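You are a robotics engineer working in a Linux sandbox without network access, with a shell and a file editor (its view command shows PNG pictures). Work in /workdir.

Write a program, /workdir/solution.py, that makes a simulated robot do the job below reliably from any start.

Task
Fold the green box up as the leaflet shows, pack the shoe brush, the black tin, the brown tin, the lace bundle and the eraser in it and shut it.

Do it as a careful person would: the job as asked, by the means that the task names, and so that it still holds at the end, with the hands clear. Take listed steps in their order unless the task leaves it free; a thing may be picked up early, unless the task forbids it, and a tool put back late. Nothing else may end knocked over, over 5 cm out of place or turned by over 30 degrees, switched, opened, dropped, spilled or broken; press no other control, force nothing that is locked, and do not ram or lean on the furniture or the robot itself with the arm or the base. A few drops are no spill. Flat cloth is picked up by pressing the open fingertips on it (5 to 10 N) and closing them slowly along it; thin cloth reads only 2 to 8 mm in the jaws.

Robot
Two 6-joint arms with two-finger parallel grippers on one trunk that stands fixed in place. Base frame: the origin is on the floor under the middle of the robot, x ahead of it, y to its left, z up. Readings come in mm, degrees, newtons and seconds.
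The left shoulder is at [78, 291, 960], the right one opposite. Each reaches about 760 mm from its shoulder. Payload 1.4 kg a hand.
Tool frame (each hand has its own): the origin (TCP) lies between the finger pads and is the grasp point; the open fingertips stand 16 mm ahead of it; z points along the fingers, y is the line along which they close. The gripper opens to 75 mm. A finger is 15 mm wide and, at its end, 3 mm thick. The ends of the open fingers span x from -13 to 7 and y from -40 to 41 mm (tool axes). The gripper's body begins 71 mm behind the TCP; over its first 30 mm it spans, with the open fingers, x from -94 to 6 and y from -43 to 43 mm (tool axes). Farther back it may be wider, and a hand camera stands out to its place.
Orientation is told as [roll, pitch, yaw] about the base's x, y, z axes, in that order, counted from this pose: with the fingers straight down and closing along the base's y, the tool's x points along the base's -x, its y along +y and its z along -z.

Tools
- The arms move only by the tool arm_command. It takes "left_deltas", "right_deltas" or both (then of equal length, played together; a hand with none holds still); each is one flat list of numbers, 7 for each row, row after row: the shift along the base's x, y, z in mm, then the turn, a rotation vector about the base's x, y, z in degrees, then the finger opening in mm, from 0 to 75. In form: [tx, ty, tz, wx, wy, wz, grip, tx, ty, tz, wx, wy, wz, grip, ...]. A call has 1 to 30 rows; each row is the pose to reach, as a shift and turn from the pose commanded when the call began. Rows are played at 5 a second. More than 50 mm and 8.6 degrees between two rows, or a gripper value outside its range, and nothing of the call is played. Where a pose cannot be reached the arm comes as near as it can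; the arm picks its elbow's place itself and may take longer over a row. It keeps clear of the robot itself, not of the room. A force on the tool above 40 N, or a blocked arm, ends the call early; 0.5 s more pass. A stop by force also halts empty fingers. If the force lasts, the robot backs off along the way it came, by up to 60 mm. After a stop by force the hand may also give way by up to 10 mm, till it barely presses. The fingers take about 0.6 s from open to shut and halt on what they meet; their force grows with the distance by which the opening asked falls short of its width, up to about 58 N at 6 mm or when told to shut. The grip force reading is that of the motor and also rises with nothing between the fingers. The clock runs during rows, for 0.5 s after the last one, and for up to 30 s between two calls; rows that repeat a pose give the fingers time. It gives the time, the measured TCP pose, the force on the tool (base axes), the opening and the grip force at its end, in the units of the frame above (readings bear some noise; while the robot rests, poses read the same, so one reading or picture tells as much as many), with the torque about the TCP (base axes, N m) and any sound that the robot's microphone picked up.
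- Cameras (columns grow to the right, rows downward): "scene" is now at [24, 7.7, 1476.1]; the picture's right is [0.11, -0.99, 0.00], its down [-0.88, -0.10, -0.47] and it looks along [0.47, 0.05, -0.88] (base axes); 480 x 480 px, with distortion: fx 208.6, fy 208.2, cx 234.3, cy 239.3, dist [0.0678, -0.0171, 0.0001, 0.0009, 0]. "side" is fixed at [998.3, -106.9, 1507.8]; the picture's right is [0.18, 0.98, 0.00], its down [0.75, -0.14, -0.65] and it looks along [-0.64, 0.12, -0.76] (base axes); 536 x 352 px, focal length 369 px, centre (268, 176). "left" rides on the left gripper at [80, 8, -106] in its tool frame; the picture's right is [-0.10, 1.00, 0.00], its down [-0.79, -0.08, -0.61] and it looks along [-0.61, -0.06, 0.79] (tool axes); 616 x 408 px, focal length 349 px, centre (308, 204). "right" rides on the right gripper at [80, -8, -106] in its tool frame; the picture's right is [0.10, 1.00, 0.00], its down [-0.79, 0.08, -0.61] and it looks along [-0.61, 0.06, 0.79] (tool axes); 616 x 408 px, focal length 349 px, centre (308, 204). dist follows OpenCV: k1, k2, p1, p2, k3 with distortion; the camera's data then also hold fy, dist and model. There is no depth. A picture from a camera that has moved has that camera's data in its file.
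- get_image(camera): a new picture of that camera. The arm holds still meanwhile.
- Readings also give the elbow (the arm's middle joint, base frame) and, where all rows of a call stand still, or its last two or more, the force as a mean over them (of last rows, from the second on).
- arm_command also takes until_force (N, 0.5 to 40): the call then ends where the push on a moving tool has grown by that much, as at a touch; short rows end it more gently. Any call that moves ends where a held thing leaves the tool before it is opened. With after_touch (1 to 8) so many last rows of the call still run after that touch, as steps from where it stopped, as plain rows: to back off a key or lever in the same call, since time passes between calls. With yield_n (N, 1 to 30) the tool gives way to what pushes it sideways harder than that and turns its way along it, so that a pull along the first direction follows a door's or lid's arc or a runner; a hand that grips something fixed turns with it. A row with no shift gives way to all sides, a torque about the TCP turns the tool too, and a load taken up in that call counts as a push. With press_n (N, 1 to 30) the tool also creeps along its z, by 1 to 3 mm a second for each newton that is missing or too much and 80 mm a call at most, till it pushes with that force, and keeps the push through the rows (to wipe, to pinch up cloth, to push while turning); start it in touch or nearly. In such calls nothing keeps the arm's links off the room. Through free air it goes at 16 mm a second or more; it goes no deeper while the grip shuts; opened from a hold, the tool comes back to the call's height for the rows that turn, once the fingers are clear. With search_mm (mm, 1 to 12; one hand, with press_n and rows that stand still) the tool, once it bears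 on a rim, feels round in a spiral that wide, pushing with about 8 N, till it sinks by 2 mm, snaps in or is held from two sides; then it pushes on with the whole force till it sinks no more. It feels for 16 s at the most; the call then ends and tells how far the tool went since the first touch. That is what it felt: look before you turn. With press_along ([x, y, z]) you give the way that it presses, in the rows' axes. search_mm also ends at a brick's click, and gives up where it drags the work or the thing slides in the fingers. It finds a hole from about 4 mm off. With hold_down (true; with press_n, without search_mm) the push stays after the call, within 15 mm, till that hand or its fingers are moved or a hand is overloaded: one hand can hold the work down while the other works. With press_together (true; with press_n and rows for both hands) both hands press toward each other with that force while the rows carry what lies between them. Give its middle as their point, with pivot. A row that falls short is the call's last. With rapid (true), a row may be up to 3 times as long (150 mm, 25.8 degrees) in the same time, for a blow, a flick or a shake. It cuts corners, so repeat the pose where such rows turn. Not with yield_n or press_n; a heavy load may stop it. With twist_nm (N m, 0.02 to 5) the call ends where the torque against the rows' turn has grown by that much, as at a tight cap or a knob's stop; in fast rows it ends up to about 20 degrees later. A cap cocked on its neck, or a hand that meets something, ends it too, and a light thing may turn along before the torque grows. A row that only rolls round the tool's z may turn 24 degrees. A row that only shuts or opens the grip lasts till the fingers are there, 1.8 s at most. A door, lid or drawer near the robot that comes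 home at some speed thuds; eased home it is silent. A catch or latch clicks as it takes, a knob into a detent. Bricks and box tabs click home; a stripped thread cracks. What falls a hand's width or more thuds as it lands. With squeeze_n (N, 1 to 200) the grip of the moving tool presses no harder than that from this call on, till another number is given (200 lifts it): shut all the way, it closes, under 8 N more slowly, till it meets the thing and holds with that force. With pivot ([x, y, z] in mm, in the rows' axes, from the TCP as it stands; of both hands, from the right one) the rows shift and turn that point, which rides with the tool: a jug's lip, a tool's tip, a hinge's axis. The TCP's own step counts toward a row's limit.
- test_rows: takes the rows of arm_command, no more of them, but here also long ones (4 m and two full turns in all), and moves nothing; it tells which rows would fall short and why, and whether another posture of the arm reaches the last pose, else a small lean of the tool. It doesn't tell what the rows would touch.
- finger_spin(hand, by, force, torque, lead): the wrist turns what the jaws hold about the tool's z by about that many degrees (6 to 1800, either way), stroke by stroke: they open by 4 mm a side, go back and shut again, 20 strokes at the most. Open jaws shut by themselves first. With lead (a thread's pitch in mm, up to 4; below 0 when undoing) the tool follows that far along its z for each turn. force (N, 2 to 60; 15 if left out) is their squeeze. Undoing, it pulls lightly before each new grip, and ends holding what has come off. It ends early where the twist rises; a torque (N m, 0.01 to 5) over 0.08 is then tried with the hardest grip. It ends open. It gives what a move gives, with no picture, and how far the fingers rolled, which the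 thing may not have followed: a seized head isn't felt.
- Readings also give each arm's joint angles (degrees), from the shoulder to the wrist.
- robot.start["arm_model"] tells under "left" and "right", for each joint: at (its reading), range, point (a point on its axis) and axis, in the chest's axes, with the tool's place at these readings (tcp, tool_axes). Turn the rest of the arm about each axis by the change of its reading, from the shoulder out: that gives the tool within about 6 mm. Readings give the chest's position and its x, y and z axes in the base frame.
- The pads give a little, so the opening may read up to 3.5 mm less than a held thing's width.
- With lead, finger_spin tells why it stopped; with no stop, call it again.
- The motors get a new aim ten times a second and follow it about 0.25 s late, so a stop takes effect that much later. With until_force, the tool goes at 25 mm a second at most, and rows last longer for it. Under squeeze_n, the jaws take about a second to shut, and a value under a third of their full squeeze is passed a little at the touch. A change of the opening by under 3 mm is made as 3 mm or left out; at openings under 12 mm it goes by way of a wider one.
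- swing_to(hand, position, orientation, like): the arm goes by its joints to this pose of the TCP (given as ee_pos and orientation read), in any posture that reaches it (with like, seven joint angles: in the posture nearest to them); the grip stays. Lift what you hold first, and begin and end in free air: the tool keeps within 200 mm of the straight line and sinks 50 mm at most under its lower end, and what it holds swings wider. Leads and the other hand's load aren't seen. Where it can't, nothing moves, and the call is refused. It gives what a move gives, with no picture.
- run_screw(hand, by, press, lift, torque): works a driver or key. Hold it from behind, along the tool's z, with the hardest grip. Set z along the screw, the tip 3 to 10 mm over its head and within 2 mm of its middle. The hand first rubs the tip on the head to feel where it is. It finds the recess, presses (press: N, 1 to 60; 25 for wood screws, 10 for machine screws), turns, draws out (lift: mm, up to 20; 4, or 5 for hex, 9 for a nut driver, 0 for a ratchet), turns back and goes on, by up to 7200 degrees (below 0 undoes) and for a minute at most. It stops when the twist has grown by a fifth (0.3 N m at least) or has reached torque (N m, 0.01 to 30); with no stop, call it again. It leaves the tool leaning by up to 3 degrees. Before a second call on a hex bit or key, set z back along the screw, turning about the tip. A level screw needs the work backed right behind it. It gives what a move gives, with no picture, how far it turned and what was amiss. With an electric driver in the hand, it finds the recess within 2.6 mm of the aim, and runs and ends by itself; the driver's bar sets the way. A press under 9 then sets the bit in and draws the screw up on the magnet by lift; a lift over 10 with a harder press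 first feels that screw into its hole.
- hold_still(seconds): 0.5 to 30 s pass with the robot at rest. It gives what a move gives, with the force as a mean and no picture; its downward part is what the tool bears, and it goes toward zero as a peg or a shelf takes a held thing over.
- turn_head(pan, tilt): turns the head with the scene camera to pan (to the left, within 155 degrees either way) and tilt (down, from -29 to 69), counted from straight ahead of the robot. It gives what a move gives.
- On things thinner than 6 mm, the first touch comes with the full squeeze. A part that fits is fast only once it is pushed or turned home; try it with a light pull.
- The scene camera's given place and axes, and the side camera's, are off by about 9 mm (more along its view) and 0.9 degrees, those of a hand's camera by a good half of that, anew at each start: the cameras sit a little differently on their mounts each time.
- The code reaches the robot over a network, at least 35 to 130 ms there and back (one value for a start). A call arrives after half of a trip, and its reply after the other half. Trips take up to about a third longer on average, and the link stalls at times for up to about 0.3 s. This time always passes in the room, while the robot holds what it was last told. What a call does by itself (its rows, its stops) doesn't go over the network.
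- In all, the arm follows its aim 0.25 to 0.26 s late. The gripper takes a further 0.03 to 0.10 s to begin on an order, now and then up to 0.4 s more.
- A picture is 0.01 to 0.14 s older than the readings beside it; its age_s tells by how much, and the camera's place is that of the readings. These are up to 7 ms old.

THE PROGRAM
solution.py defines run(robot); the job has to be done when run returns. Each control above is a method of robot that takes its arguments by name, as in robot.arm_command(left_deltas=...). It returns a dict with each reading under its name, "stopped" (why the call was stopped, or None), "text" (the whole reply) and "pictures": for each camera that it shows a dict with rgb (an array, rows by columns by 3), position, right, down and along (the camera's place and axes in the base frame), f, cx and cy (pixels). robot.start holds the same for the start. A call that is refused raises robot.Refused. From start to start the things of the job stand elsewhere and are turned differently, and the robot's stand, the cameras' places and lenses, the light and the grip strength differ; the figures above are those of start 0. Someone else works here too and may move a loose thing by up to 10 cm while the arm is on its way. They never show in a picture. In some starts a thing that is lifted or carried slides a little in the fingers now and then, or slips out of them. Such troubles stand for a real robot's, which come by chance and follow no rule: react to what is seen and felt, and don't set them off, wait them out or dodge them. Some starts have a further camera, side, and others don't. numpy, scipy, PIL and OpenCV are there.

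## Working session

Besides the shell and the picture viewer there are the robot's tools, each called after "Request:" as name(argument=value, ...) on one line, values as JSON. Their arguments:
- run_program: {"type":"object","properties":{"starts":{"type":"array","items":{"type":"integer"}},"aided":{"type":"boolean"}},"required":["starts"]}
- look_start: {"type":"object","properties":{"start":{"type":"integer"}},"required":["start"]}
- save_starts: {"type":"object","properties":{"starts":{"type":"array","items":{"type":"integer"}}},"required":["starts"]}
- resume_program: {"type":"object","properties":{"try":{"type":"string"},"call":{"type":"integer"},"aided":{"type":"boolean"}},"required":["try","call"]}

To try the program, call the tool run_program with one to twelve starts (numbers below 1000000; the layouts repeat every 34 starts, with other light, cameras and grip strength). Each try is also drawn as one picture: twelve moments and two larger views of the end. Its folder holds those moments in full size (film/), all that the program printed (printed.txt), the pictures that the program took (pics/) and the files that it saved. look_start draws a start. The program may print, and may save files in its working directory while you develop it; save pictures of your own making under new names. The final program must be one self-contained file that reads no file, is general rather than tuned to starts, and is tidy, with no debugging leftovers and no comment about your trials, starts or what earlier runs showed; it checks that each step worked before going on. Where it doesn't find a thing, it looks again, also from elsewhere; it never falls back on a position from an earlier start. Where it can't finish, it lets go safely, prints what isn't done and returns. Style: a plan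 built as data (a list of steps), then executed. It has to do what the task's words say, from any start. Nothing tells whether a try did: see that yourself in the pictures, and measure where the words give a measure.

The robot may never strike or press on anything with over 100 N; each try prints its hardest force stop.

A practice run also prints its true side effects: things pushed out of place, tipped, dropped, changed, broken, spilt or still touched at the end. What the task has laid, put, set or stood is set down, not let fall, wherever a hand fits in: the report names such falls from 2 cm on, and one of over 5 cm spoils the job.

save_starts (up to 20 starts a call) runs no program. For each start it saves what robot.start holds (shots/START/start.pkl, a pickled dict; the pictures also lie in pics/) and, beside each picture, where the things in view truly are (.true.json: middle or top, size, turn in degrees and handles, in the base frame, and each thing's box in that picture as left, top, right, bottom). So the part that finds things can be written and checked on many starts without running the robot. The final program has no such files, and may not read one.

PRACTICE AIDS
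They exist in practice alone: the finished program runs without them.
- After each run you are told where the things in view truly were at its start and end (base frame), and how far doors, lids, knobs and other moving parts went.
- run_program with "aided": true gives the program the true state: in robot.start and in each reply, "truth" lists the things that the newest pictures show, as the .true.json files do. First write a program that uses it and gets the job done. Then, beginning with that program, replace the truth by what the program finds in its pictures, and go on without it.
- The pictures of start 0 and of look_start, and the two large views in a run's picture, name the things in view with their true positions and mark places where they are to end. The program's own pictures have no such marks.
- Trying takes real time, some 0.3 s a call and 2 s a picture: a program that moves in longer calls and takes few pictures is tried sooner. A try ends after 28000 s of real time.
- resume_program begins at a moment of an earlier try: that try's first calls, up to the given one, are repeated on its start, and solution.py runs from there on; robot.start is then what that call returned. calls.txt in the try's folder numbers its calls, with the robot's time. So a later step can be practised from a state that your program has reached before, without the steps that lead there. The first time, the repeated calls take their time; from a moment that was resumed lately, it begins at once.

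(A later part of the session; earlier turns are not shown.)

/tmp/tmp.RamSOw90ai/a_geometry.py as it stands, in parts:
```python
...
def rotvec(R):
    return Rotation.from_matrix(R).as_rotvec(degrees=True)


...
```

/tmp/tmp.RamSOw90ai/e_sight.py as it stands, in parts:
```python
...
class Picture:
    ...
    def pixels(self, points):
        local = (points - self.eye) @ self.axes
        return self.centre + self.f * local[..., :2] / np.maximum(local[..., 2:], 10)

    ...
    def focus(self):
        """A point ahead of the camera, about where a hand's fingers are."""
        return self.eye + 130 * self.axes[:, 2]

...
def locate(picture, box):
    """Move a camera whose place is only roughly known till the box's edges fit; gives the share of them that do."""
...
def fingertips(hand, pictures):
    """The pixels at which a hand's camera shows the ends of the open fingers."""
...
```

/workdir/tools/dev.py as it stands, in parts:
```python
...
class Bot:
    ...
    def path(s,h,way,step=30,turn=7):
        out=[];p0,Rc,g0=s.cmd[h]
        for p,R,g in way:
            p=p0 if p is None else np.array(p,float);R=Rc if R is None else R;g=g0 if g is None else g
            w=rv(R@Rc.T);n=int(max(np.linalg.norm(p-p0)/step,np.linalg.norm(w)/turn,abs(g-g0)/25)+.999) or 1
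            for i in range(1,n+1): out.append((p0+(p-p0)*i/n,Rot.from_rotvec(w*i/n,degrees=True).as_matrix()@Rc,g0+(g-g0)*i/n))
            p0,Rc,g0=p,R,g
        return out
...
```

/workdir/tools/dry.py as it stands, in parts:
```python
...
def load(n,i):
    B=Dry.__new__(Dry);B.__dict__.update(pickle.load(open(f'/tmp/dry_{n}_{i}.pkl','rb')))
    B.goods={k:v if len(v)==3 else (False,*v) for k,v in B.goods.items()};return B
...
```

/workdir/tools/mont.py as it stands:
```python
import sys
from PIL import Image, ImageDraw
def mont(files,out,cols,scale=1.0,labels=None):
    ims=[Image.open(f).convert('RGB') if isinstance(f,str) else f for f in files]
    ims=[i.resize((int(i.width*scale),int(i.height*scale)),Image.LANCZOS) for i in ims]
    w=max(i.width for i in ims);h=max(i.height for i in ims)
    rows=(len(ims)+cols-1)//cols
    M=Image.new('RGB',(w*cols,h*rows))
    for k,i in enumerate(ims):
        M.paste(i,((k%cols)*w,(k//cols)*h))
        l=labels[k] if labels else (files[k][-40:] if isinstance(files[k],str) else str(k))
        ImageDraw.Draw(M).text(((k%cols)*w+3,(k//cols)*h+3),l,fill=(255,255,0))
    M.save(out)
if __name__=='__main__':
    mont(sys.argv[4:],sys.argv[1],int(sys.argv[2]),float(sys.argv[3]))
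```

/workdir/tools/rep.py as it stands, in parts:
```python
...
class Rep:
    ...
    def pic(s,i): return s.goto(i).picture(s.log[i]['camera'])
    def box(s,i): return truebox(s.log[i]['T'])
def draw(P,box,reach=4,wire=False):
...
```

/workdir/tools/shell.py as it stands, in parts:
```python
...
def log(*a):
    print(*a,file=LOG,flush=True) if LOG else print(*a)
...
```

```bash
cd /workdir; cat src/g_folding.py
```

```text
# ---------------------------------------------------------------- folding with two hands

def pressing(box, hold, force=(0, 0, 0), height=0):
    """The waypoint at which shut fingers press on a spot of the box, or hover over it."""
    spot, turn = hold
    return way(box.place(spot) + height * Z, PRESSES[turn], 0, force, PRESS_TIPS[turn])


def resistance(box, name, angle):
    """The moment with which a crease, at rest as in this box, resists being bent to an angle."""
    _, out, _, outline = PANELS[name]
    rest = max(box.folds[name], 0)
    before = rest / .55 + 9
    yielding = np.interp(max(angle, before), [0, 20, 50, 65, 100, 130], [0, 1.7, 1.8, 1.6, 1.15, .95]) / 1000
    return np.ptp(outline @ cross(out, Z)) * yielding * np.clip((angle - rest) / (before - rest), 0, 1)


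def folding_force(box, name, point, moment):
    """The least force at a point that has this moment about a crease."""
    origin, axis = box.crease(name)
    sweep = cross(axis, point - origin)
    return 1000 * moment * sweep / dot(sweep, sweep)


def meeting(box, name, p, R, points, heading):
    """The fingertip comes toward p along a heading: where it first touches the panel, and with which of its points."""
    axes, origin = box.frames[name]
    outline = PANELS[name][3]
    start = p + (points - points[points[:, 2] > 15.9].mean(0)) @ R.T
    sides = np.array([outline.min(0) - CARD / 2 * Z, outline.max(0) + CARD / 2 * Z])
    crossings = (sides[:, None] - (start - origin) @ axes) / (heading @ axes + 1e-9)
    enter, leave = crossings.min(0).max(1), crossings.max(0).min(1)
    enter[enter > leave] = np.inf
    if enter.min() == np.inf:
        raise Trouble(f"the fingers would miss the {name}")
    first = enter < enter.min() + .4
    return start[first].mean(0) + enter.min() * heading, points[first].mean(0)


def stroke(function):
    """The moves that a function makes can be told apart, and worked out anew for the box as it is seen later."""
    def make(box, *arguments):
        move = function(box, *arguments)
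        move.name = repr([function.__name__] + [a for a in arguments if not isinstance(a, list)])
        move.arguments, move.anew = arguments, lambda box: make(box, *arguments)
        return move
    return make


class Move:
    """One way to do a stroke: waypoints for a hand in named parts, the box at each, and the panels it may touch."""

    def __init__(self, touches, cost=0.):
        self.touches, self.cost = touches, cost
        self.ways, self.boxes, self.parts, self.tips = [], [], {}, {}
        self.held, self.helpers = 999, []   # the other hand holds the box for so many waypoints, and may help after them

    def add(self, part, box, p, R, grip, force=(0, 0, 0), tip=TIP, moment=(0, 0, 0)):
        self.ways.append(way(p, R, grip, force, tip, moment))
        self.boxes.append(box)
        self.parts.setdefault(part, []).append(self.ways[-1])
        self.tips[part] = tip

    def kept(self):
        """The waypoints that matter for planning: those that lie apart, and the one with the greatest force."""
        p, R, _, wrench = (np.array(part) for part in zip(*self.ways))
        marks, kept = np.c_[p, 120 * R[:, :, 0], 120 * R[:, :, 2], 5 * wrench[:, :3]], [0]
        while (far := cdist(marks, marks[kept]).min(1)).max() > 22:
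            kept.append(far.argmax())
        return np.array(sorted({*kept, norm(wrench[:, :3]).argmax()}))

    def keys(self):
        return *(np.array(part)[self.kept] for part in zip(*self.ways)), [self.boxes[i] for i in self.kept]

    def fit(self):
        """How much room the box leaves to the hand."""
        room = []
        for p, R, grip, _, box in zip(*self.keys):
            raised = [block for block in box.blocks(self.touches) if block[0][2] > TABLE + 5] + [BEAM]
            room += [gaps(hand_balls(p, R, grip), box.blocks() + [TABLETOP])[FINGERS:].min() + 8,
                     5 * distances(p + fingers(grip)[::3] @ R.T, raised[:-1] or [COLUMN]).min()]
        return min(room)

    def swept(self, hand):
        return hand.balls(hand.solve(*self.keys[:2]), self.keys[2])

    def elsewhere(self, places):
        """The key waypoints if the box stood at each of these places (x, y, yaw), or at one for each waypoint."""
        (p, R, grip, wrench, _), box = self.keys, self.boxes[0]
        places = places.reshape(len(places), -1, 3)
        turn = yawed(places[..., 2] - box.yaw)
        return (apply(turn, p - box.origin) + places * [1, 1, 0] + TABLE * Z, turn @ R, grip,
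                np.concatenate([apply(turn, wrench[:, :3]), apply(turn, wrench[:, 3:])], -1))


class Folder(Watcher):
    """Chooses which hand works and how the other one holds the box down, and brings both there."""

    def __init__(self, robot):
        super().__init__(robot)
        self.hold, self.tried = None, collections.Counter()

    def rate(self, hand, move, places):
        """How much room a move leaves to a hand's arm, in mm, with the box at each place; and the arm's postures."""
        p, R, grip, wrench = move.elsewhere(places)
        a = hand.solve(p, R)
        free = 3 * hand.room(a).min(1) - 999 * (abs(np.diff(a, axis=1)).max((1, 2)) > 100)
        good, free = free > 3, np.minimum(free, 0)
        if good.any():
            aim, balls = hand.aim(a[good], hand.torques(a[good], wrench[good])), hand.balls(a[good], grip)
            free[good] = np.min([3 * hand.room(a[good]), 3 * hand.room(aim), 3 * hand.slack(a[good], aim) + 8,
                                 65 - 5 * abs(aim - hand.aim(a[good]))[..., 3],
                                 gaps(balls, self.furniture).min(-1) - 5, tucked(balls) - 15,
                                 (balls[..., 2] - RADII)[..., HAND:].min(-1) - TABLE - 10,
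                                 gaps(hand.balls(aim, grip) - hand.errors[6:9], [BEAM]).min(-1) + 5], (0, 2))
        return np.minimum(free, min(move.fit, 30) if free.max() > 0 else 0) - move.cost, a

    def holds(self, hand, spots, force, boxes):
        """The ways to press with shut fingers on one of these spots of the box, wherever these boxes stand."""
        which, turn = np.divmod(np.arange(len(spots) * len(PRESSES)), len(PRESSES))
        free, swept = np.full(len(which), 30.), np.zeros((len(which), 0, len(RADII), 3))
        for _, group in itertools.groupby(boxes, lambda box: (box.x, box.y, box.yaw)):
            group = list(group)
            raised = [b for box in group for b in box.blocks() if b[0][2] > TABLE + 4] + [BEAM]
            R, lever = PRESSES[turn], apply(PRESSES, PRESS_TIPS)[turn]
            p = group[0].place(spots)[which] - lever
            a = hand.solve(p, R)
            free = np.min([free, 3 * hand.room(a), 3 * hand.room(hand.solve(p + 30 * Z, R)), self.inland(p + lever)], 0)
            which, turn, free, swept, a, lever = (part[free > 8] for part in (which, turn, free, swept, a, lever))
            aim, plain = (hand.aim(a, hand.torques(a, np.c_[np.tile(f, (len(a), 1)), cross(lever / 1000, f)]))
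                          for f in (force, force * Z))
            balls, aimed = hand.balls(a, 0.), hand.balls(aim, 0.) - hand.errors[6:9]
            free = np.min([free, gaps(balls, self.furniture).min(-1) - 5, gaps(aimed, [BEAM]).min(-1) + 5,
                           3 * hand.room(aim), 3 * hand.slack(a, np.array([aim, plain])).min(0), gaps(balls, raised)[:, 4:].min(-1) + 8,
                           gaps(balls, [TABLETOP])[:, FINGERS:].min(-1)], 0)
            swept = np.concatenate([swept, np.stack([balls, aimed, hand.balls(plain, 0.)], 1)], 1)
            which, turn, free, swept, a = (part[free > 3] for part in (which, turn, free, swept, a))
        return free - .01 * abs(a - hand.target).max(1, initial=0), swept, np.array(spots, float)[which], turn

    def helper(self, hand, move, place, known):
        """The best move, with its score, by which the other hand helps while a hand stays at the end of its own move."""
        other, places = self.other(hand), np.array([place], float)
        if (other, "helpers") not in known:
            rated = [(self.rate(other, helper, places), helper) for helper in move.helpers]
            known[other, "helpers"] = [(score, other.balls(a[[0, -1]], 0.), helper) for ((score,), (a,)), helper in rated if score > 0]
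        p, R, grip, _ = move.elsewhere(places)
        busy = hand.balls(hand.solve(p[0, -3:], R[0, -3:]), grip[-3:])
        return max(((min(score, between(balls, busy).min() - 12 - helper.cost), helper) for score, balls, helper in known[other, "helpers"]),
                   key=lambda pair: pair[0], default=(0, None))

    def choose(self, moves, place, spots=None, press=0, hands=None):
        """With the box at a place: the best score, its hand and move, and with spots the other hand's hold."""
        places = np.array([place], float)
        rated = [(.6 ** self.tried[move.name], *self.rate(hand, move, places), hand, move) for move in moves for hand in hands or self.hands]
        best, known, weighed = (0, None, None, None), {}, collections.Counter()
        for trust, (score,), (a,), hand, move in sorted(rated, key=lambda r: -r[0] * r[1][0]):
            if trust * score > best[0] + 1 and move.helpers:
                score = min(score, self.helper(hand, move, place, known)[0])
            if trust * score <= best[0] + 1 or weighed[hand] > 14:
                continue
            weighed[hand] += 1
            p, _, grip, wrench = move.elsewhere(places)
            boxes = [Box(*(b.where + place - move.boxes[0].where), b.folds) for b in move.keys[4]]
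            swept, hold = hand.balls(a, grip), None
            score = min(score, min(gaps(b, box.blocks())[-12:].min() for b, box in zip(swept, boxes)) - 5 - move.cost)
            if spots is not None:
                held = sum(move.kept < move.held)
                p, wrench, grip, a, swept, boxes = p[0, :held], wrench[0, :held], grip[:held], a[:held], swept[:held], boxes[:held]
                other, forces = self.other(hand), wrench[:, :3] * [1, 1, 0]
                if other not in known:
                    known[other] = self.holds(other, spots, -press * Z - .7 * forces[norm(forces).argmax()], boxes[::-2])
                room, balls, spot, turn = known[other]
                twist = abs(cross((p - boxes[0].place(spot)[:, None]) / 1000, forces)[..., 2] + wrench[:, 5]).max(1)
                scores = np.minimum(np.minimum(room, 75 - 100 * twist) - move.cost, score + .001 * room)
                good = scores > best[0]
                if not good.any():
                    continue
                aimed = hand.balls(hand.aim(a, hand.torques(a, wrench)), grip)
                for k, these in enumerate((swept, aimed, aimed)):
                    good = scores > best[0]
                    scores[good] = np.minimum(scores[good], between(balls[good, k], these) - 10 - move.cost)
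                score, hold = scores.max(), (spot[scores.argmax()], turn[scores.argmax()])
            if trust * score > best[0]:
                best = trust * score, hand, move, hold
        return best

    def space(self, boxes, places):
        """How far the box in these shapes stays from everything else, and within the table, at each place."""
        box = boxes[0]
        free = distances(box.carried(np.concatenate([b.rim() for b in boxes]), places), self.furniture + [COLUMN]).min(1)
        return np.minimum(free, self.inland(box.carried(box.on("base", [(0, 0, 0)]), places)[:, 0]) - 70)

    def places(self, middle, size, count):
        """Places around a middle to which the box can be slid in a straight line."""
        box, here, found = self.box, self.box.where, [middle[None]]
        least = min(self.space([box], here[None])[0] - 1, 6)
        while len(found) < count / 10 and sum(map(len, found)) < count:
            places = middle + self.random.uniform(-size, size, (1000, 3)) * [1, 1.2, .55]
            for share, needed in ((1, 7), (.5, least), (.25, least), (.75, least)):
                places = places[self.space([box], here + share * (places - here)) > needed]
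            found.append(places)
        return np.concatenate(found)[:count]

    def survey(self, moves, spots=None, press=0):
        """The best score with its place, among those to which the box can be slid."""
        here, found = self.box.where, []
        wide = self.places(here, 190, 400)
        for hand in self.hands:
            best = -99, here
            for size, trials in ((None, 14), (40, 8), (15, 5)):
                places = self.places(best[1], size, 100) if size else wide
                effort = norm((places - here) * [1, 1, 3]) / 60
                bounds = np.max([self.rate(hand, move, places)[0] for move in moves], 0)
                bounds = np.minimum(bounds, 3 * self.space(moves[0].boxes[::6], places)) - effort
                for _ in range(trials):
                    i = bounds.argmax()
                    if bounds[i] < best[0] + 2:
                        break
                    score = min(self.choose(moves, places[i], spots, press, [hand])[0] - effort[i], bounds[i])
                    best = max(best, (score, places[i]), key=lambda pair: pair[0])
                    bounds -= np.exp(-(norm((places - places[i]) * [1, 1, 3]) / (size or 70) * 2) ** 2) * (bounds[i] - score + 1)
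                if best[0] > 17:
                    break
            found.append(best)
        return max(found, key=lambda pair: pair[0])

    def aside(self, hand, swept, boxes):
        """A near posture for an idle hand, out of the way of the other arm's postures and of the box in these shapes."""
        noise = self.random.normal(size=(300, 6)) * self.random.uniform(size=(300, 1)) * [45, 25, 25, 20, 15, 0]
        goals = np.r_[[hand.target], hand.target + noise[:150], hand.parked + noise[150:]]
        goals = goals[hand.room(goals) > 5]
        free = self.clearance(hand, goals, hand.grip, [block for box in boxes for block in box.blocks()], swept)
        if free.max() < 12:
            raise Trouble(f"the {hand.name} hand cannot make way")
        return goals[(2 * np.minimum(free, 40) - abs(goals - hand.target).max(1) / 3).argmax()], hand.grip

    def begin(self, hand, move, hold, press=0):
        """Bring a hand to a move's first waypoint, and press the box down with the other one; gives the move as it is now."""
        if hand is None:
            raise Trouble("the hands find no room to work")
        other = self.other(hand)
        self.tried[move.name] += 1
        goal = other.posture(pressing(self.box, hold, height=30)) if hold else self.aside(other, move.swept(hand), move.keys[4])
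        self.travel({other: goal, hand: hand.posture(move.ways[0])})
        self.glance()
        if hold:
            self.hold = other, hold, press
            self.press({other: hold}, press)
        return hand, move.anew(self.box)

    def press(self, holds, force):
        self.move({hand: [pressing(self.box, hold, height=5)] for hand, hold in holds.items()}, step=12)
        self.move({hand: [pressing(self.box, hold, -f * Z) for f in (3, force)] for hand, hold in holds.items()}, step=3)

    def lift_off(self, holds):
        self.move({hand: [pressing(self.box, hold, height=h) for h in (0, 30)] for hand, hold in holds.items()}, step=12)

    def work(self, hand, waypoints, step=8, shift=0, rest=1, **options):
        """Move a hand while the one that holds the box pushes back against it."""
        rows = hand.line([(p + shift, *more) for p, *more in waypoints], step)
        tracks = {hand: rows + rows[-1:] * rest}
        if self.hold:
            other, hold, press = self.hold
            tracks[other] = [(other.target, 0, pressing(self.box, hold, -press * Z - wrench[:3] * [.7, .7, 0])[3])
                             for _, _, wrench in tracks[hand]]
        self.play(tracks, **options)

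    def unhold(self):
        if self.hold:
            (hand, hold, _), self.hold = self.hold, None
            self.lift_off({hand: hold})

    def slide(self, x, y, yaw):
        """Slide the box over the table with a fingertip of each hand."""
        box = self.box
        change = np.array([x - box.x, y - box.y, wrap(yaw - box.yaw)])
        count = int(max(norm(change[:2]) / 10, abs(change[2]) / 3)) + 2
        boxes = [Box(*([box.x, box.y, box.yaw] + change * t), box.folds) for t in np.linspace(0, 1, count)]
        spots = [(u, v, CARD) for u in (-60, 60) for v in (-55, 60)]
        spots += [(u, v, CARD) for u in (-60, 60) for v, name in ((-175, "front"), (120, "back"), (180, "back"), (250, "back"))
                  if box.folds[name] < 2]
        (room, balls, spot, turn), (room2, balls2, spot2, turn2) = (
            self.holds(hand, spots, -10 * Z + 4 * unit(change * [1, 1, 0]), [boxes[0], boxes[count // 2], boxes[-1]])
            for hand in self.hands)
        best = 3, None
        for i in np.random.default_rng(0).permutation(len(room))[:60 if len(room2) else 0]:
            apart = np.min([between(balls2[:, k], balls[i, k]) for k in range(9)], 0)
            scores = np.minimum(np.minimum(room2, apart - 10), room[i]) * np.minimum(norm(spot2 - spot[i]) / 320, 1) ** 2
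            if scores.max() > best[0]:
                best = scores.max(), {self.left: (spot[i], turn[i]), self.right: (spot2[scores.argmax()], turn2[scores.argmax()])}
        holds = best[1]
        if not holds:
            raise Trouble("the hands cannot slide the box there")
        self.travel({hand: hand.posture(pressing(box, hold, height=30)) for hand, hold in holds.items()})
        self.glance()
        self.press(holds, 10)
        drags = {hand: 5 * unit(boxes[-1].place(hold[0]) - boxes[-2].place(hold[0])) for hand, hold in holds.items()}
        self.move({hand: [pressing(b, hold, -10 * Z + 5 * unit(b.place(hold[0]) - a.place(hold[0])))
                          for a, b in zip(boxes, boxes[1:])] for hand, hold in holds.items()}, step=12, rest=2)
        self.box = boxes[-1]
        for _ in range(4):
            lags = {hand: (self.box.place(spot) - hand.at(PRESS_TIPS[turn])) * [1, 1, 0] for hand, (spot, turn) in holds.items()}
            if max(map(norm, lags.values())) < 4:
                break
            drags = {hand: drags[hand] + unit(lag) * min(.2 * norm(lag), 2) for hand, lag in lags.items()}
            self.move({hand: [pressing(self.box, hold, drags[hand] - 10 * Z)] for hand, hold in holds.items()}, rest=2)
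        self.lift_off(holds)
```

```bash
cd /workdir; cat src/h_strokes.py; cat tools/rep.py; ls runs | tail -12
```

```text
# ---------------------------------------------------------------- the strokes


def settled(angle):
    """The angle to which a crease springs back after it was held at this one."""
    return np.interp(angle, [0, 13, 15.5, 20, 42, 64, 95, 146, 180], [0, .5, 1.4, 4.5, 18.5, 33, 55, 86.7, 107])


def morph(a, b, step):
    """The shapes on the way from one box to another."""
    most = max(abs(b.folds[name] - a.folds[name]) for name in PANELS)
    return [a.folded({name: a.folds[name] + (b.folds[name] - a.folds[name]) * t for name in PANELS})
            for t in spread(0, 1, step / most)]


def bent(box, name, angle, load, squeeze):
    """The box with a panel pushed to an angle at the far edge; the creases on the way to that edge give a little."""
    give = min(angle - box.folds[name], 20) * load
    give *= .5 + .0045 * squeeze * min(give, 15)
    more = {"front": {"top": 1, "inner": .9}}.get(name, {})
    return box.folded({name: angle, **{other: box.folds[other] + share * give for other, share in more.items()}})


@stroke
def spanning(box, name, v, flip, lean):
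    """One finger stands on the base while the other one squeezes the edge of a flat side; the hand tilts and bends it up."""
    out, axis, top = PANELS[name][1], box.crease(name)[1], 28
    outward, stand = box.R @ out, box.place(89 * out + (0, v, CARD))
    level = attitude(-Z, flip * axis) @ rot(-lean * Y)
    side = np.sign(dot(level[:, 1], outward))
    move = Move(family(name) + ["base"], abs(lean) / 3)

    def add(part, angle, press, pull=0, moment=0., grip=None, height=0):
        now = box.folded({name: angle})
        chord = now.on(name, 154.4 * out + (0, v, -CARD / 2)) - stand
        R = rot(atan2(chord[2], dot(chord, outward)) * axis) @ level
        tip = np.array([6.5 * np.sign(lean), -side * (grip or norm(chord)) / 2, 16])
        move.add(part, now, stand + height * Z, R, grip or 50, -press * Z - pull * outward, tip, moment * axis)

    flat, rest = np.clip(box.folds[name], 0, 3), settled(top)
    for part, press, height in (("near", 0, 30), ("press", 0, 5), ("press", 3, 0), ("press", 22, 0)):
        add(part, flat, press, 0, -.016 * press, 75, height)
    add("squeeze", flat, 22, 2, -.3)
    for angle in spread(flat + 2, top, 2):
        add("lift", angle, 22, 5, min(.026 * (angle - flat), .26))
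    for angle in spread(top, rest, 6)[1:]:
        add("ease", angle, 14, 0, .2 * (angle - rest) / (top - rest))
    add("open", rest, 2, grip=75)
    add("away", rest, 0, grip=75, height=45)
    return move


def span_moves(box, name):
    return [spanning(box, name, v, flip, lean) for v in (-70, -35, 0, 35, 70) for flip in (1, -1) for lean in (0, 12, -12, 24)]


@stroke
def lifting(box, name, leaf, spot, flip, skew, lean, stages):
    """A finger's pad pushes the edge of a flat panel and lifts it by friction.

    Each stage bends the crease farther, lets it spring back and so leaves the finger more room under the edge.
    """
    out, spot, grip = PANELS[leaf][1], np.array([*spot, -CARD / 2]), 50
    outward = box.R @ out
    R = attitude(-Z * cos(8) - outward * sin(8), flip * cross(Z, outward) * cos(skew) - outward * sin(skew))
    R = R @ rot(-lean * Y)
    side = np.sign(dot(R[:, 1], outward))
    pad = (RIM + grip / 2 * Y) * [1, side, 1]
    end = np.array([6.5 * np.sign(lean or skew), side * grip / 2, 16])
    move = Move(family(name) + ["base"], .3 * skew + .3 * abs(lean))
    move.add("near", box, box.on(leaf, spot) + 9 * outward + 35 * Z, R, grip, tip=end)
    stages = [(top, squeeze) for top, squeeze in stages[:-1] if settled(top) + 2 > box.folds[name]] + [stages[-1]]
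    for stage, (top, squeeze) in enumerate(stages):
        edge = box.on(leaf, spot)
        depth = np.clip(edge[2] - TABLE, 0, 12)
        down = -3 * Z * (depth < 12)
        for part, shift, force in (("sink", 9 * outward + 6 * Z, 0 * Z), ("sink", 8 * outward + 2 * Z, 0 * Z),
                                   ("sink", 7 * outward, down / 3), ("sink", 7 * outward, down), ("meet", 7 * outward, down),
                                   ("meet", 0 * Z, down - squeeze * outward), ("meet", 0 * Z, down / 3 - squeeze * outward)):
            move.add(f"{part} {stage}", box, edge - depth * Z + shift, R, grip, force, end)

        def push(part, angle, load):
            now = bent(box, name, angle, load, squeeze)
            axes, p = now.frames[leaf][0], now.on(leaf, spot)
            tip = end - depth * Z
            if axes[2, 2] < 0:
                p, tip = meeting(now, leaf, now.on(leaf, spot - depth * out), R, pad, axes[:, 2])
            force = folding_force(now, name, p, load * resistance(box, name, angle))
            origin, axis = now.crease(name)
            force -= squeeze * np.interp(angle, [25, 65], [1, 0]) * unit(p - origin - dot(p - origin, axis) * axis)
            move.add(part, now, p, R, grip, force, tip)

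        for angle in spread(box.folds[name], top, top / 12 + 1.5):
            push(f"lift {stage}", angle, 1)
        rest = settled(top)
        for angle in spread(top, rest + 3.5 - 23 * (top > 100), top / 8 + 2)[1:]:
            push(f"ease {stage}", angle, max((angle - rest) / (top - rest), 0) * .8)
        box = box.folded({name: rest})
        p, R, grip, _ = move.ways[-1]
        move.add(f"ease {stage}", move.boxes[-1], p, R, grip, tip=0 * Z)
        move.add(f"ease {stage}", box, p + 10 * outward, R, grip, tip=0 * Z)
    box = box.folded({ear: -14 for ear in family(name) if "ear" in ear})
    move.add("away", box, p + 15 * outward + 40 * Z, R, grip, tip=0 * Z)
    return move


STANCES = [(0, 0), (12, 0), (24, 0), (0, 20), (15, 20), (0, -18)]   # the skew and the lean of a lifting finger


def side_moves(box, name):
    return [lifting(box, name, name, (PANELS[name][1][0] * 154.4, v), flip, *stance, ((153, 6),))
            for v in (-70, -35, 0, 35, 70) for flip in (1, -1) for stance in STANCES]


def front_moves(box):
    return [lifting(box, "front", "inner", (u, -203.3), flip, *stance, ((13.5, 8.5), (42, 4), (88, 3)))
            for u in (-85, -25, 25, 85) for flip in (1, -1) for stance in STANCES if stance[0] < 20]


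@stroke
def pinching(box, name, spot, heading, flip, top, steady, brushes=()):
    """The fingers pinch a panel at a spot, pointing along a heading in its plane, and turn it about its crease.

    Meanwhile the other creases stand as in `steady`, and the fingers may brush some other panels.
    """
    heading, spot = np.array([cos(heading), sin(heading), 0]), np.array([*spot, 0])
    relative = attitude(heading, flip * cross(Z, heading))
    move = Move([name, *brushes], max(146 - top, 0) / 5)

    def add(part, now, grip, load=0., back=0):
        p, moment = now.on(name, spot - back * heading), load * resistance(box, name, now.folds[name])
        move.add(part, now, p, now.frames[name][0] @ relative, grip, tip=8 * Z, moment=moment * now.crease(name)[1])

    add("near", box, 30, back=45)
    add("meet", box, 30)
    add("shut", box, 0)
    folded, rest = box.folded({**steady, name: top}), box.folded({name: settled(top)})
    for now in morph(box, folded, 8):
        add("fold", now, 0, 1)
    for now in morph(folded, rest, 10)[1:]:
        add("ease", now, 0, .8 * (now.folds[name] - settled(top)) / (top - settled(top)))
    add("open", move.boxes[-1], 20)
    add("away", move.boxes[-1], 20, back=45)
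    return move


def ear_moves(box, name):
    """Where the wrist cannot roll all the way, an ear is folded in two strokes."""
    side, out = PANELS[name][:2]
    s, e = PANELS[side][1][0], out[1]
    return [pinching(box, name, (s * 143, e * 132), atan2(e * sin(slant), -s * cos(slant)), flip, top, {side: 87})
            for slant in (0, -15, 15) for flip in (1, -1) for top in (146, 120, 95) if top > box.folds[name] / .595 + 20]


@stroke
def rolling(box, u, flip, slant, helpers):
    """The back and then the tip of one finger roll the front wall's flap over the ears; both fingers pinch it home."""
    inward, along = box.R @ Y, box.R @ X
    R = attitude(-Z * cos(slant) + along * sin(slant), flip * along)
    side, spot = np.sign(dot(R[:, 1], inward)), np.array([u, -190, -CARD / 2])
    move = Move(family("front") + ["base", "left front ear", "right front ear"], abs(slant) / 10)
    rest, move.helpers = [box.folds[name] for name in ("front", "top", "inner")], helpers
    shapes = np.array([rest, [90, rest[1] + 10, rest[2] + 8], [90, 45, 15], [90, 75, 15], [90, 90, 30], [90, 90, 60], [90, 90, 88]])

    def push(part, stage, load=1, off=0, up=0):
        front, top, inner = (np.interp(stage, range(len(shapes)), column) for column in shapes.T)
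        now = box.folded(dict(front=front, top=top, inner=inner))
        normal, spot_now = now.frames["inner"][0][:, 2], now.on("inner", spot)
        grip = 58 if stage < 4 else dot(spot_now - box.origin, inward) + np.interp(stage, [4, 4.5], [99, 93])
        p, tip = meeting(now, "inner", spot_now, R, (RIM + grip / 2 * Y) * [1, side, 1], normal)
        force = load * normal * np.interp(stage, [0, 1, 1.3, 2, 6], [0, 2.7, 5, 7, 7.5])
        force[:2] *= np.interp(stage, [4, 4.5], [1, 0])
        move.add(part, now, p - off * inward + up * Z, R, grip, force, tip)

    push("near", 0, 0, 12, 40)
    push("push", 0, 0, 12)
    for stage in spread(0, 4, .25):
        push("push", stage)
    for stage in spread(4, 6, .25)[1:]:
        push("roll", stage)
    now = move.boxes[-1]
    for part, grip, height in (("pinch", 0, 17), ("open", 25, 17), ("away", 25, 80)):
        move.add(part, now, box.place((u, -88, height)), R, grip)
    return move


def roll_moves(box):
    helpers = ridge_moves(box.folded(dict(front=90, top=90, inner=88)))
    return [rolling(box, u, flip, slant, helpers) for u in (-65, -35, 35, 65) for flip in (1, -1) for slant in (-20, 0, 20) if -flip * u < 50]


@stroke
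def ridging(box, u, lean, flip, twist):
    """Shut fingers press the ridge of the rolled front wall down, so that its tabs drop into their slots."""
    R = box.R @ attitude(-Z * cos(lean) + X * sin(lean), flip * Y * cos(twist) + X * sin(twist))
    move = Move(family("front") + ["left front ear", "right front ear"], abs(twist) / 5 + abs(lean) / 10)
    for part, height, force in (("near", 28, 0), ("press", 4, 0), ("press", 0, 4), ("press", 0, 24), ("harder", 0, 29),
                                ("away", 0, 0), ("away", 30, 0)):
        move.add(part, box, box.place((u, -87, 56 + height)), R, 0, -force * Z, lowest(R, fingers(0)))
    return move


def ridge_moves(box):
    return [ridging(box, u, lean, flip, twist) for u in (-80, -50, 50, 80) for lean in (-10, 0, 12, 25) * np.sign([-u])
            for flip in (1, -1) for twist in (-30, 0, 30)]


@stroke
def carrying(box, course, wall, along, slant, flip):
    """The fingers pinch a wall from above and lead the box along a course of places and folds."""
    boxes = [Box(*(where + (box.where - course[0][0]) * share), {**box.folds, **folds})
             for (where, folds), share in zip(course, np.linspace(1, 0, len(course)))]
    out, distance = PANELS[wall][1:3]
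    heading = -out * cos(slant) + cross(Z, out) * sin(slant)
    spot = out * (distance + 21) + cross(Z, out) * along + 3.5 * Z * (wall == "front")
    relative = attitude(heading, flip * cross(Z, heading))
    touches = family(wall) + ["base", "left front ear", "right front ear"] if wall == "front" else [wall]
    move = Move(touches, 8 * (wall == "front"))

    def add(part, now, grip, back=0):
        tipped = np.clip(now.folds["base"] / 20, 0, 1) * (now.folds["base"] + 1 > now.folds["back"])
        moment = tipped * resistance(boxes[0], "back", now.folds["back"])
        p = now.on(wall, spot - back * heading) + 2 * Z * (part == "carry")
        move.add(part, now, p, now.frames[wall][0] @ relative, grip, -2.5 * moment * Z, TIP, -moment * now.R[:, 0])

    add("near", boxes[0], 30, 55)
    add("meet", boxes[0], 30)
    add("shut", boxes[0], 0)
    for box in boxes:
        add("carry", box, 0)
    top = np.argmax([box.folds["base"] for box in boxes])
    move.parts["there"], move.parts["back"] = move.parts["carry"][:top + 1], move.parts["carry"][top:]
    add("open", boxes[-1], 30)
    add("away", boxes[-1], 30, 55)
    return move


def carry_moves(box, course, slants=(-30, -15, 0, 15, 30), spots=(-40, 0, 40)):
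    return [carrying(box, course, wall, along, slant, flip) for wall in ("left", "right", "front") if box.folds[wall] > 70
            for along in spots for slant in slants for flip in (1, -1)]


def tipping(box, top=80):
    """The folds with which the tray is tipped onto its back wall (progress 0 to 1) and set down again (1 to 2)."""
    rest = settled(.87 * top) - 3
    up = [((a / top) ** 1.3, {"base": a, "back": max(a, box.folds["back"])}) for a in spread(0, top, 10)]
    down = [(1 + max(1 - a / rest, 0), {"base": a, "back": max(a, rest)})
            for a in np.r_[spread(top, rest, 15)[1:], spread(rest, 0, 8)[1:]]]
    progress, folds = zip(*up, *down)
    return np.array(progress), folds


@stroke
def swinging(box, leaf, spot, flip, slant, lean, end):
    """The pad of an open finger pushes the lid up and over by its far edge, and lets it spring back."""
    R = box.R @ rot(lean * X) @ attitude(-Z * cos(slant) + X * sin(slant), flip * X)
    side, spot, backward = np.sign(dot(R[:, 1], box.R[:, 1])), np.array([*spot, -CARD / 2]), box.R[:, 1]
    move = Move(family("back") + ["base"], abs(slant) / 10 + (60 - end) / 4)

    def push(part, back, lid, load=0., shift=0):
        now = box.folded(dict(back=back, lid=lid))
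        p, tip = now.on(leaf, spot), np.array([0, side * 37.5, -4])
        if back + lid > 90 + lean:
            p, tip = now.on(leaf, spot - 20 * Y), tip + 20 * Z
        move.add(part, now, p + shift, R, 75, folding_force(now, "lid", p, load * .3), tip)

    back, lid = box.folds["back"], box.folds["lid"]
    push("near", back, lid, shift=12 * backward - 45 * R[:, 2])
    push("push", back, lid, shift=12 * backward)
    for t in np.linspace(0, 1, 9):
        push("push", back + (90 - back) * t, lid + 13 * t, .8 * t ** .5)
    for angle in spread(lid + 13, end, 8)[1:]:
        push("push", 90, angle, 1)
    for t in np.linspace(0, 1, 9)[1:]:
        push("ease", 90 - 45 * t, end + (settled(end) - 3 - end) * t, .8 * (1 - t))
    push("away", 45, settled(end) - 3, shift=20 * backward)
    push("away", 45, settled(end) - 3, shift=20 * backward + 45 * Z)
    return move


def swing_moves(box):
    return [swinging(box, "tuck", (u, 362), flip, slant, lean, end) for u in (-60, 0, 60) for flip in (1, -1)
            for slant in (-20, 0, 20) for lean in (-20, 0) for end in (60, 40)]


def wing_moves(box, name):
    """Near the end of the fold only slanted fingers have room between the wing and the lid."""
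    s = PANELS[name][1][0]
    return [pinching(box, name, (s * 136, 289), -90 - s * slant, flip, top, {**steady, "tuck": -25 * (top > 140)}, ["tuck", "lid"])
            for top, flip, slants in ((162, -s, (8, 20, 35, 60)), (162, s, (24, 40, 60)), (100, -s, (0, 30, 50)), (100, s, (0, 20)))
            for slant in slants for steady in ({}, {"back": 65}, {"back": 85}) if top > box.folds[name] / .595 + 20]


def tuck_moves(box):
    return [pinching(box, "tuck", (side * u, 345), side * slant - 90, flip, top, steady) for flip in (1, -1) for side in (1, -1)
            for u, slant in ((-40, 40), (0, 40), (0, 15), (40, 20)) for top in (146, 130, 116) for steady in ({}, {"back": 24})]


@stroke
def shutting(box, u, flip, slant, lean):
    """One finger pushes the lid over and down while the other one hooks the tuck in behind the front wall."""
    move = Move(family("back") + ["base"], abs(slant) / 10)
    backward = box.R[:, 1]

    def push(part, back, lid, tuck=None, force=None, shift=0, tilt=None):
        now = box.folded(dict(back=back, lid=lid, tuck=tuck or box.folds["tuck"]))
        tilt = np.interp(back + lid, [60, 150], [lean, 24]) if tilt is None else tilt
        R = box.R @ rot(tilt * X) @ attitude(-Z * cos(slant) + X * sin(slant), flip * X)
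        side, grip = np.sign(dot(R[:, 1], backward)), move.ways[-1][2] if move.ways else 75
        p, depth = now.on("lid", (u, 317.5, -CARD / 2)), 42
        if back + lid > 90 + tilt:
            p, depth = now.on("lid", (u, 317.5 - 42, -CARD / 2)), 0
        if tuck:
            normal = now.frames["tuck"][0][:, 2]
            grip = min(dot(p - now.on("tuck", (u, 340, -CARD / 2)), normal) / dot(side * R[:, 1], normal), 75)
        force = folding_force(now, "lid", p, .27) if force is None else force
        move.add(part, now, p + shift, R, grip, force, np.array([0, side * grip / 2, 16 - depth]))

    back, lid = box.folds["back"], box.folds["lid"]
    push("near", back, lid, None, 0 * Z, 16 * backward + 75 * (Z * cos(lean) - backward * sin(lean)))
    push("over", back, lid, None, 0 * Z, 16 * backward)
    for t in np.linspace(0, 1, 9):
        push("over", back + (90 - back) * t, lid + 18 * t)
    for angle in spread(lid + 18, 58, 6)[1:]:
        push("over", 90, angle)
    move.held = len(move.ways)
    push("hook", 90, 64)
    for angle, tuck in ((68, 85), (71, 95), (74, 102)):
        push("hook", 90, angle, tuck)
    push("enter", 90, 77, 104, -4 * Z)
    push("enter", 90, 79, 104, -7 * Z)
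    push("down", 90, 79, None, -5 * Z, tilt=14)
    for angle, tilt in ((82, 5), (86, -5), (90, -12)):
        push("down", 90, angle, None, -5 * Z, tilt=tilt)
    push("press", 90, 90, None, -14 * Z, tilt=-12)
    push("away", 90, 90, None, 0 * Z, tilt=-12)
    push("away", 90, 90, None, 0 * Z, 50 * Z, -12)
    return move


def shut_moves(box):
    return [shutting(box, u, flip, slant, lean) for u in (-50, 0, 50) for flip in (1, -1) for slant in (0, -15, 15) for lean in (-30, -10)]
"""offline replay of recorded pictures"""
from shell import *
from mont import mont
from PIL import Image
import json
class Rep:
    def __init__(s,run,base=None,state=None):
        s.dir=glob.glob(f'/workdir/runs/{run}')[0];s.r=pickle.load(open(s.dir+'/rec.pkl','rb'));s.start=(pickle.load(open(f'/workdir/runs/{base}/rec.pkl','rb')) if base else s.r)['start'];s.log=s.r['log'];s.B=Job(s)
        st=sorted(glob.glob(s.dir+'/state_*.pkl'))
        if st:
            d=pickle.load(open(st[0],'rb'))
            for k in ('table','room','board','woods','furniture','head_place'): setattr(s.B,k,d[k])
        s.files=[f for f in sorted(glob.glob(s.dir+'/pics/*.png'),key=lambda f:int(os.path.basename(f).split('_')[0])) if not os.path.basename(f).startswith('000')][-len(s.log):]
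    def index(s,n): return [int(os.path.basename(f).split('_')[0]) for f in s.files].index(n)
    def get_image(s,camera):
        f=s.files[s.i];d=json.load(open(f[:-3]+'json'));d['rgb']=np.array(Image.open(f).convert('RGB'));s.i+=1;return dict(pictures={camera:d})
    def goto(s,i):
        s.i=i;B=s.B;e=s.log[i];B.hands=B.left,B.right=copy.deepcopy(e['hands']);B.head=e['head'];B.box=e['box'] and Box(*e['box'][0],e['box'][1]);B.goods=dict(e['goods']);return B
    def pic(s,i): return s.goto(i).picture(s.log[i]['camera'])
    def box(s,i): return truebox(s.log[i]['T'])
def draw(P,box,reach=4,wire=False):
    im=np.uint8(255*(P.rgb/255)**.8*(.6+.4*P.clear[...,None])).copy();_,_,px,nn=P.visible(box);off=P.edges(box,reach)[0]
    if wire:
        for n,p in PANELS.items():
            c=box.on(n,np.concatenate([np.linspace(a,b,12) for a,b in zip(p[3],np.roll(p[3],-1,0))]));c=c[(c-P.eye)@P.axes[:,2]>30]
            for q in P.pixels(c): cv2.circle(im,tuple(np.int32(np.clip(q,-999,1999))),1,(255,255,255),-1)
    for p,o in zip(px,off): cv2.circle(im,tuple(np.int32(p*8+.5)),9,(255,0,0) if abs(o)<2 else (255,255,0) if abs(o)<99 else (0,200,255),-1,shift=3)
    return Image.fromarray(im)
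072_start2
072_start3
073_start1
073_start12
073_start2
074_start12
075_start12
076_start12
077_start3
078_start3
079_start3
080_start3
```

```bash
cd /workdir; cut -c1-170 runs/073_start1/log.txt | head -30; ls runs/073_start1; grep -l FAIL /tmp/dry/*.txt; ls -la /tmp/dry | tail -8; ps aux | grep "[d]ry" | cut -c1-150
```

```text
  #69 see 0.95 p23 [346. 188.  59.] e [-23.  -7.  -1.] 
   spot sb [-42.  11.] 8
   spot bt [  99. -146.] 0
   spot bt [-41.  15.] 0
   spot lb [-42.   9.] 0
   spot eraser [-40.   9.] 6
  #73 ready [346. 188.  59.] e [-23.  -7.  -1.] 
0 bend the right side off the table #73 t=144 real=177 cpu=11 rows=511
  go l30 [spanning, right, -65, -1, 0, 50] None
  #78 see 0.68 p28 [346. 188.  59.] e [-44.   4.   1.] 
bend the right side off the table: the box has been moved
  #85 see 0.88 p31 [346. 188.  59.] e [-17.  -5.   0.] right=0+3 
  go l30 [spanning, right, 0, -1, 0, 50] None
    #92 l lag [ 1.5 -0.7 -0.1] g74.8
    #94 l lag [ 0.6 -0.9  0.3] g62.1
    #96 l lag [ 0.6 -0.7 -0.3] g62.1 right=4
bend the right side off the table: the finger slipped off the card's edge
    #99 l lag [-1.   0.1 -2.6] g67.0 right=1
    #101 l lag [-0.9 -0.3 -1. ] g67.0
  #106 see 0.97 p42 [345. 186.  59.] e [-23.  -7.  -0.] right=1+1 
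  go l27 [spanning, right, -65, -1, 15, 50] None
    #113 l lag [ 1.2 -3.1  0.3] g74.8
    #115 l lag [-0.9 -3.1  0.5] g62.6
    #117 l lag [-0.9 -2.8 -0. ] g62.4 right=5
    #120 l lag [ 0.9 -2.   1.7] g50.5 right=2
    #123 l lag [ 1.4 -2.6  0.9] g51.0
    #125 l lag [-4.3 -2.9 -2. ] g74.8
    #127 l lag [-3.2  0.5 -1. ] g75.1
  #132 see 0.97 p55 [345. 186.  59.] e [-23.  -6.  -0.] right=2+1 
  go l27 [spanning, right, 0, -1, 15, 50] None
calls.txt
detail.txt
film
film.png
log.txt
pics
printed.txt
rec.pkl
solution.py
state_0.pkl
/tmp/dry/0.txt
/tmp/dry/1.txt
/tmp/dry/10.txt
/tmp/dry/11.txt
/tmp/dry/12.txt
/tmp/dry/14.txt
/tmp/dry/24.txt
/tmp/dry/28.txt
/tmp/dry/3.txt
/tmp/dry/4.txt
/tmp/dry/8.txt
-rw-r--r--  1 agent agent   301 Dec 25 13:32 30.txt
-rw-r--r--  1 agent agent   323 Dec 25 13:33 33.txt
-rw-r--r--  1 agent agent   362 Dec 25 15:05 4.txt
-rw-r--r--  1 agent agent   377 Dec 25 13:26 5.txt
-rw-r--r--  1 agent agent   386 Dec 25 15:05 6.txt
-rw-r--r--  1 agent agent   343 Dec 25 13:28 7.txt
-rw-r--r--  1 agent agent   144 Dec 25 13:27 8.txt
-rw-r--r--  1 agent agent   361 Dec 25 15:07 9.txt
agent    11355  0.0  0.0   3660  2412 ?        S    15:13   0:00 xargs -P1 -I{} sh -c ./py tools/dry.py {} > /tmp/dry/{}.txt 2>&1
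agent    11789  0.0  0.1   5260  4136 ?        S    15:34   0:00 sh -c ./py tools/dry.py 29 > /tmp/dry/29.txt 2>&1
```

```bash
cd /workdir; tail -c 400 /tmp/dry/28.txt; echo; for n in 21 22 23 25 27; do tail -n 1 /tmp/dry/$n.txt | cut -c1-100; done; cat > /tmp/c.py <<'E'
import sys;sys.path.insert(0,'/workdir/tools')
from rep import *
R=Rep('073_start1')
print([(i,e['camera'][0]) for i,e in enumerate(R.log[:32])])
d=pickle.load(open(R.dir+'/state_0.pkl','rb'))
for h in d['hands']: print(h.name,h.errors.round(2))
print(d['head'][0].round(1),rotvec(d['head'][1]).round(2))
for i in range(0,24):
    e=R.log[i]
    if e['box'] and 'green box' in e['T']: print(i,e['camera'],(e['box'][0]-R.box(i).where).round(1))
E
./py /tmp/c.py
```

```text
l29 | 2: l23 | 3: >-14,-6,41 l30 r24 | 4: l19 l14 l20 | 5: r20 | 6: >51,29,-34 l30 l30 | 7: >-45,-27,-26 l30 r27 | 8: >59,-26,13 l30 r23 | 9: >44,21,38 l30 r16 | 10: l30 | 11: l18 | 12: >20,-38,19 l30 l20 >-39,-8,3 l30 l18 | 13: l16 | 14: >23,-9,-35 r30 l23 | 15: l23/36 | 16: l13/42 | 17: l28/35 | 18: r19/29 | 19: r9/29 | 20: l24 FAIL the hands find no clear way [440. 165.   9.] cpu 125 rows 3836

21) 0: l30 | 1: l29 | 2: l23 | 3: >-33,9,34 l30 r24 | 4: l19 >57,-5,-27 l30 l27 | 5: r30 | 6: l20 | 
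22) 0: l30 | 1: l28 | 2: l25 | 3: r15 | 4: >-58,-104,-34 l30 r30 | 5: >40,95,47 l30 r29 | 6: l26 | 7
23) 0: l30 | 1: l30 | 2: l30 | 3: r14 | 4: l19 l22 | 5: l19 l21 | 6: >37,-15,-30 l30 l30 | 7: >-62,-
25) 0: l30 | 1: l30 | 2: l30 | 3: r20 | 4: l19 l23 | 5: r30 | 6: l19 >33,2,5 l30 l29 | 7: >-33,-1,-1
27) 0: l30 | 1: l30 | 2: l30 | 3: >-66,-77,12 l30 r23 | 4: l18 >34,59,5 l30 l25 | 5: l19 l18 >54,8,2
[(0, 's'), (1, 'l'), (2, 'l'), (3, 'l'), (4, 'l'), (5, 'l'), (6, 'l'), (7, 'l'), (8, 'l'), (9, 'l'), (10, 'r'), (11, 'r'), (12, 'r'), (13, 'r'), (14, 'r'), (15, 'r'), (16, 'r'), (17, 'r'), (18, 'r'), (19, 's'), (20, 's'), (21, 'l'), (22, 'r'), (23, 's'), (24, 'r'), (25, 's'), (26, 'l'), (27, 'r'), (28, 's'), (29, 'l'), (30, 'r'), (31, 's')]
left [ -0.1  -0.5  -0.3   1.4  -1.4   1.9 -16.4  -4.6  -1.3   0.7   1.2   4.6  -0.3  -0.2  -0.3   0.   -0.   -0.   -0.   -0.1  -0.   -0.    0.1  -0.   -0.1  -0.1  -0. ]
right [  0.7  -5.8  13.1  -4.7  -0.5 -15.2  10.2  20.2  -1.2  12.2  24.2 -30.4  -2.1   0.   16.8   0.   -0.1   0.   -0.    0.   -0.   -0.   -0.    0.   -0.    0.1  -0. ]
[  2.9   0.  -32.6] [0.3 0.5 0.4]
1 left [-23.8   0.5   0.6]
2 left [-23.8   0.5   0.6]
3 left [-23.8   0.5   0.6]
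4 left [-23.8   0.5   0.6]
5 left [-23.8   0.5   0.6]
6 left [-23.8   0.5   0.6]
7 left [-23.8   0.5   0.6]
8 left [-23.8   0.5   0.6]
9 left [-23.8   0.5   0.6]
10 right [-23.8   0.5   0.6]
11 right [-23.8   0.5   0.6]
12 right [-23.8   0.5   0.6]
13 right [-23.8   0.5   0.6]
14 right [-23.8   0.5   0.6]
15 right [-23.8   0.5   0.6]
16 right [-23.8   0.5   0.6]
17 right [-23.8   0.5   0.6]
18 right [-23.8   0.5   0.6]
19 scene [-23.8   0.5   0.6]
20 scene [-21.8  -8.3  -0.5]
21 left [-21.8  -8.3  -0.5]
22 right [-21.8  -8.3  -0.5]
23 scene [-22.7  -7.2  -0.6]
```

```bash
cd /workdir; cat > /tmp/c.py <<'E'
import sys;sys.path.insert(0,'/workdir/tools')
from rep import *
R=Rep('073_start1')
ims=[];V={}
for i in range(1,19):
    P=R.pic(i);B=R.B;e0,a0=P.eye,P.axes;s=locate(P,B.box);V.setdefault(R.log[i]['camera'],[]).append(P)
    print(i,R.log[i]['camera'],round(s,2),(P.focus()-e0-130*a0[:,2]).round(),rotvec(P.axes@a0.T).round(1))
    if i>=10: ims.append(draw(P,B.box))
for h in B.hands:
    cam=copy.copy(V[h.name][0]);cam.eye,cam.axes=h.mount
    print(h.name,(fingertips(h,V[h.name])-cam.pixels(FINGER_ENDS)).round(1))
mont(ims,'v/a.png',3,.6)
E
./py /tmp/c.py
```

```text
1 left 0.89 [-27.   6.   2.] [-1.5 -0.7 -0.6]
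2 left 0.9 [-24.   6.  -2.] [ 0.2  0.4 -0.5]
3 left 0.9 [-19.   2.  -4.] [ 1.8  0.7 -0.1]
4 left 0.89 [-20.   1.   1.] [-0.5  0.6 -0.4]
5 left 0.87 [-23.  -1.   4.] [-1.3 -1.7 -0.3]
6 left 0.84 [-21.   1.   2.] [-0.2 -1.  -0.4]
7 left 0.9 [-25.  -2.   6.] [-1.1 -1.8 -0.4]
8 left 0.91 [-28.  -2.  -3.] [-0.1 -0.2 -1. ]
9 left 0.84 [-25.   6.   2.] [-0.1  1.8 -0.4]
10 right 0.89 [  0. -18.  -4.] [-2.8  0.1 -0.8]
11 right 0.89 [  0. -18.  -4.] [-2.8  0.1 -0.8]
12 right 0.89 [  0. -18.  -4.] [-2.8  0.1 -0.8]
13 right 0.89 [  0. -18.  -4.] [-2.8  0.1 -0.8]
14 right 0.89 [  0. -18.  -4.] [-2.8  0.1 -0.8]
15 right 0.89 [  0. -18.  -4.] [-2.8  0.1 -0.8]
16 right 0.89 [  0. -18.  -4.] [-2.8  0.1 -0.8]
17 right 0.89 [  0. -18.  -4.] [-2.9  0.1 -0.8]
18 right 0.89 [  0. -18.  -4.] [-2.8  0.1 -0.8]
left [[-8.   7. ]
 [-3.4  7.2]]
right [[ 11.3  15.6]
 [-28.1 -30.7]]
```

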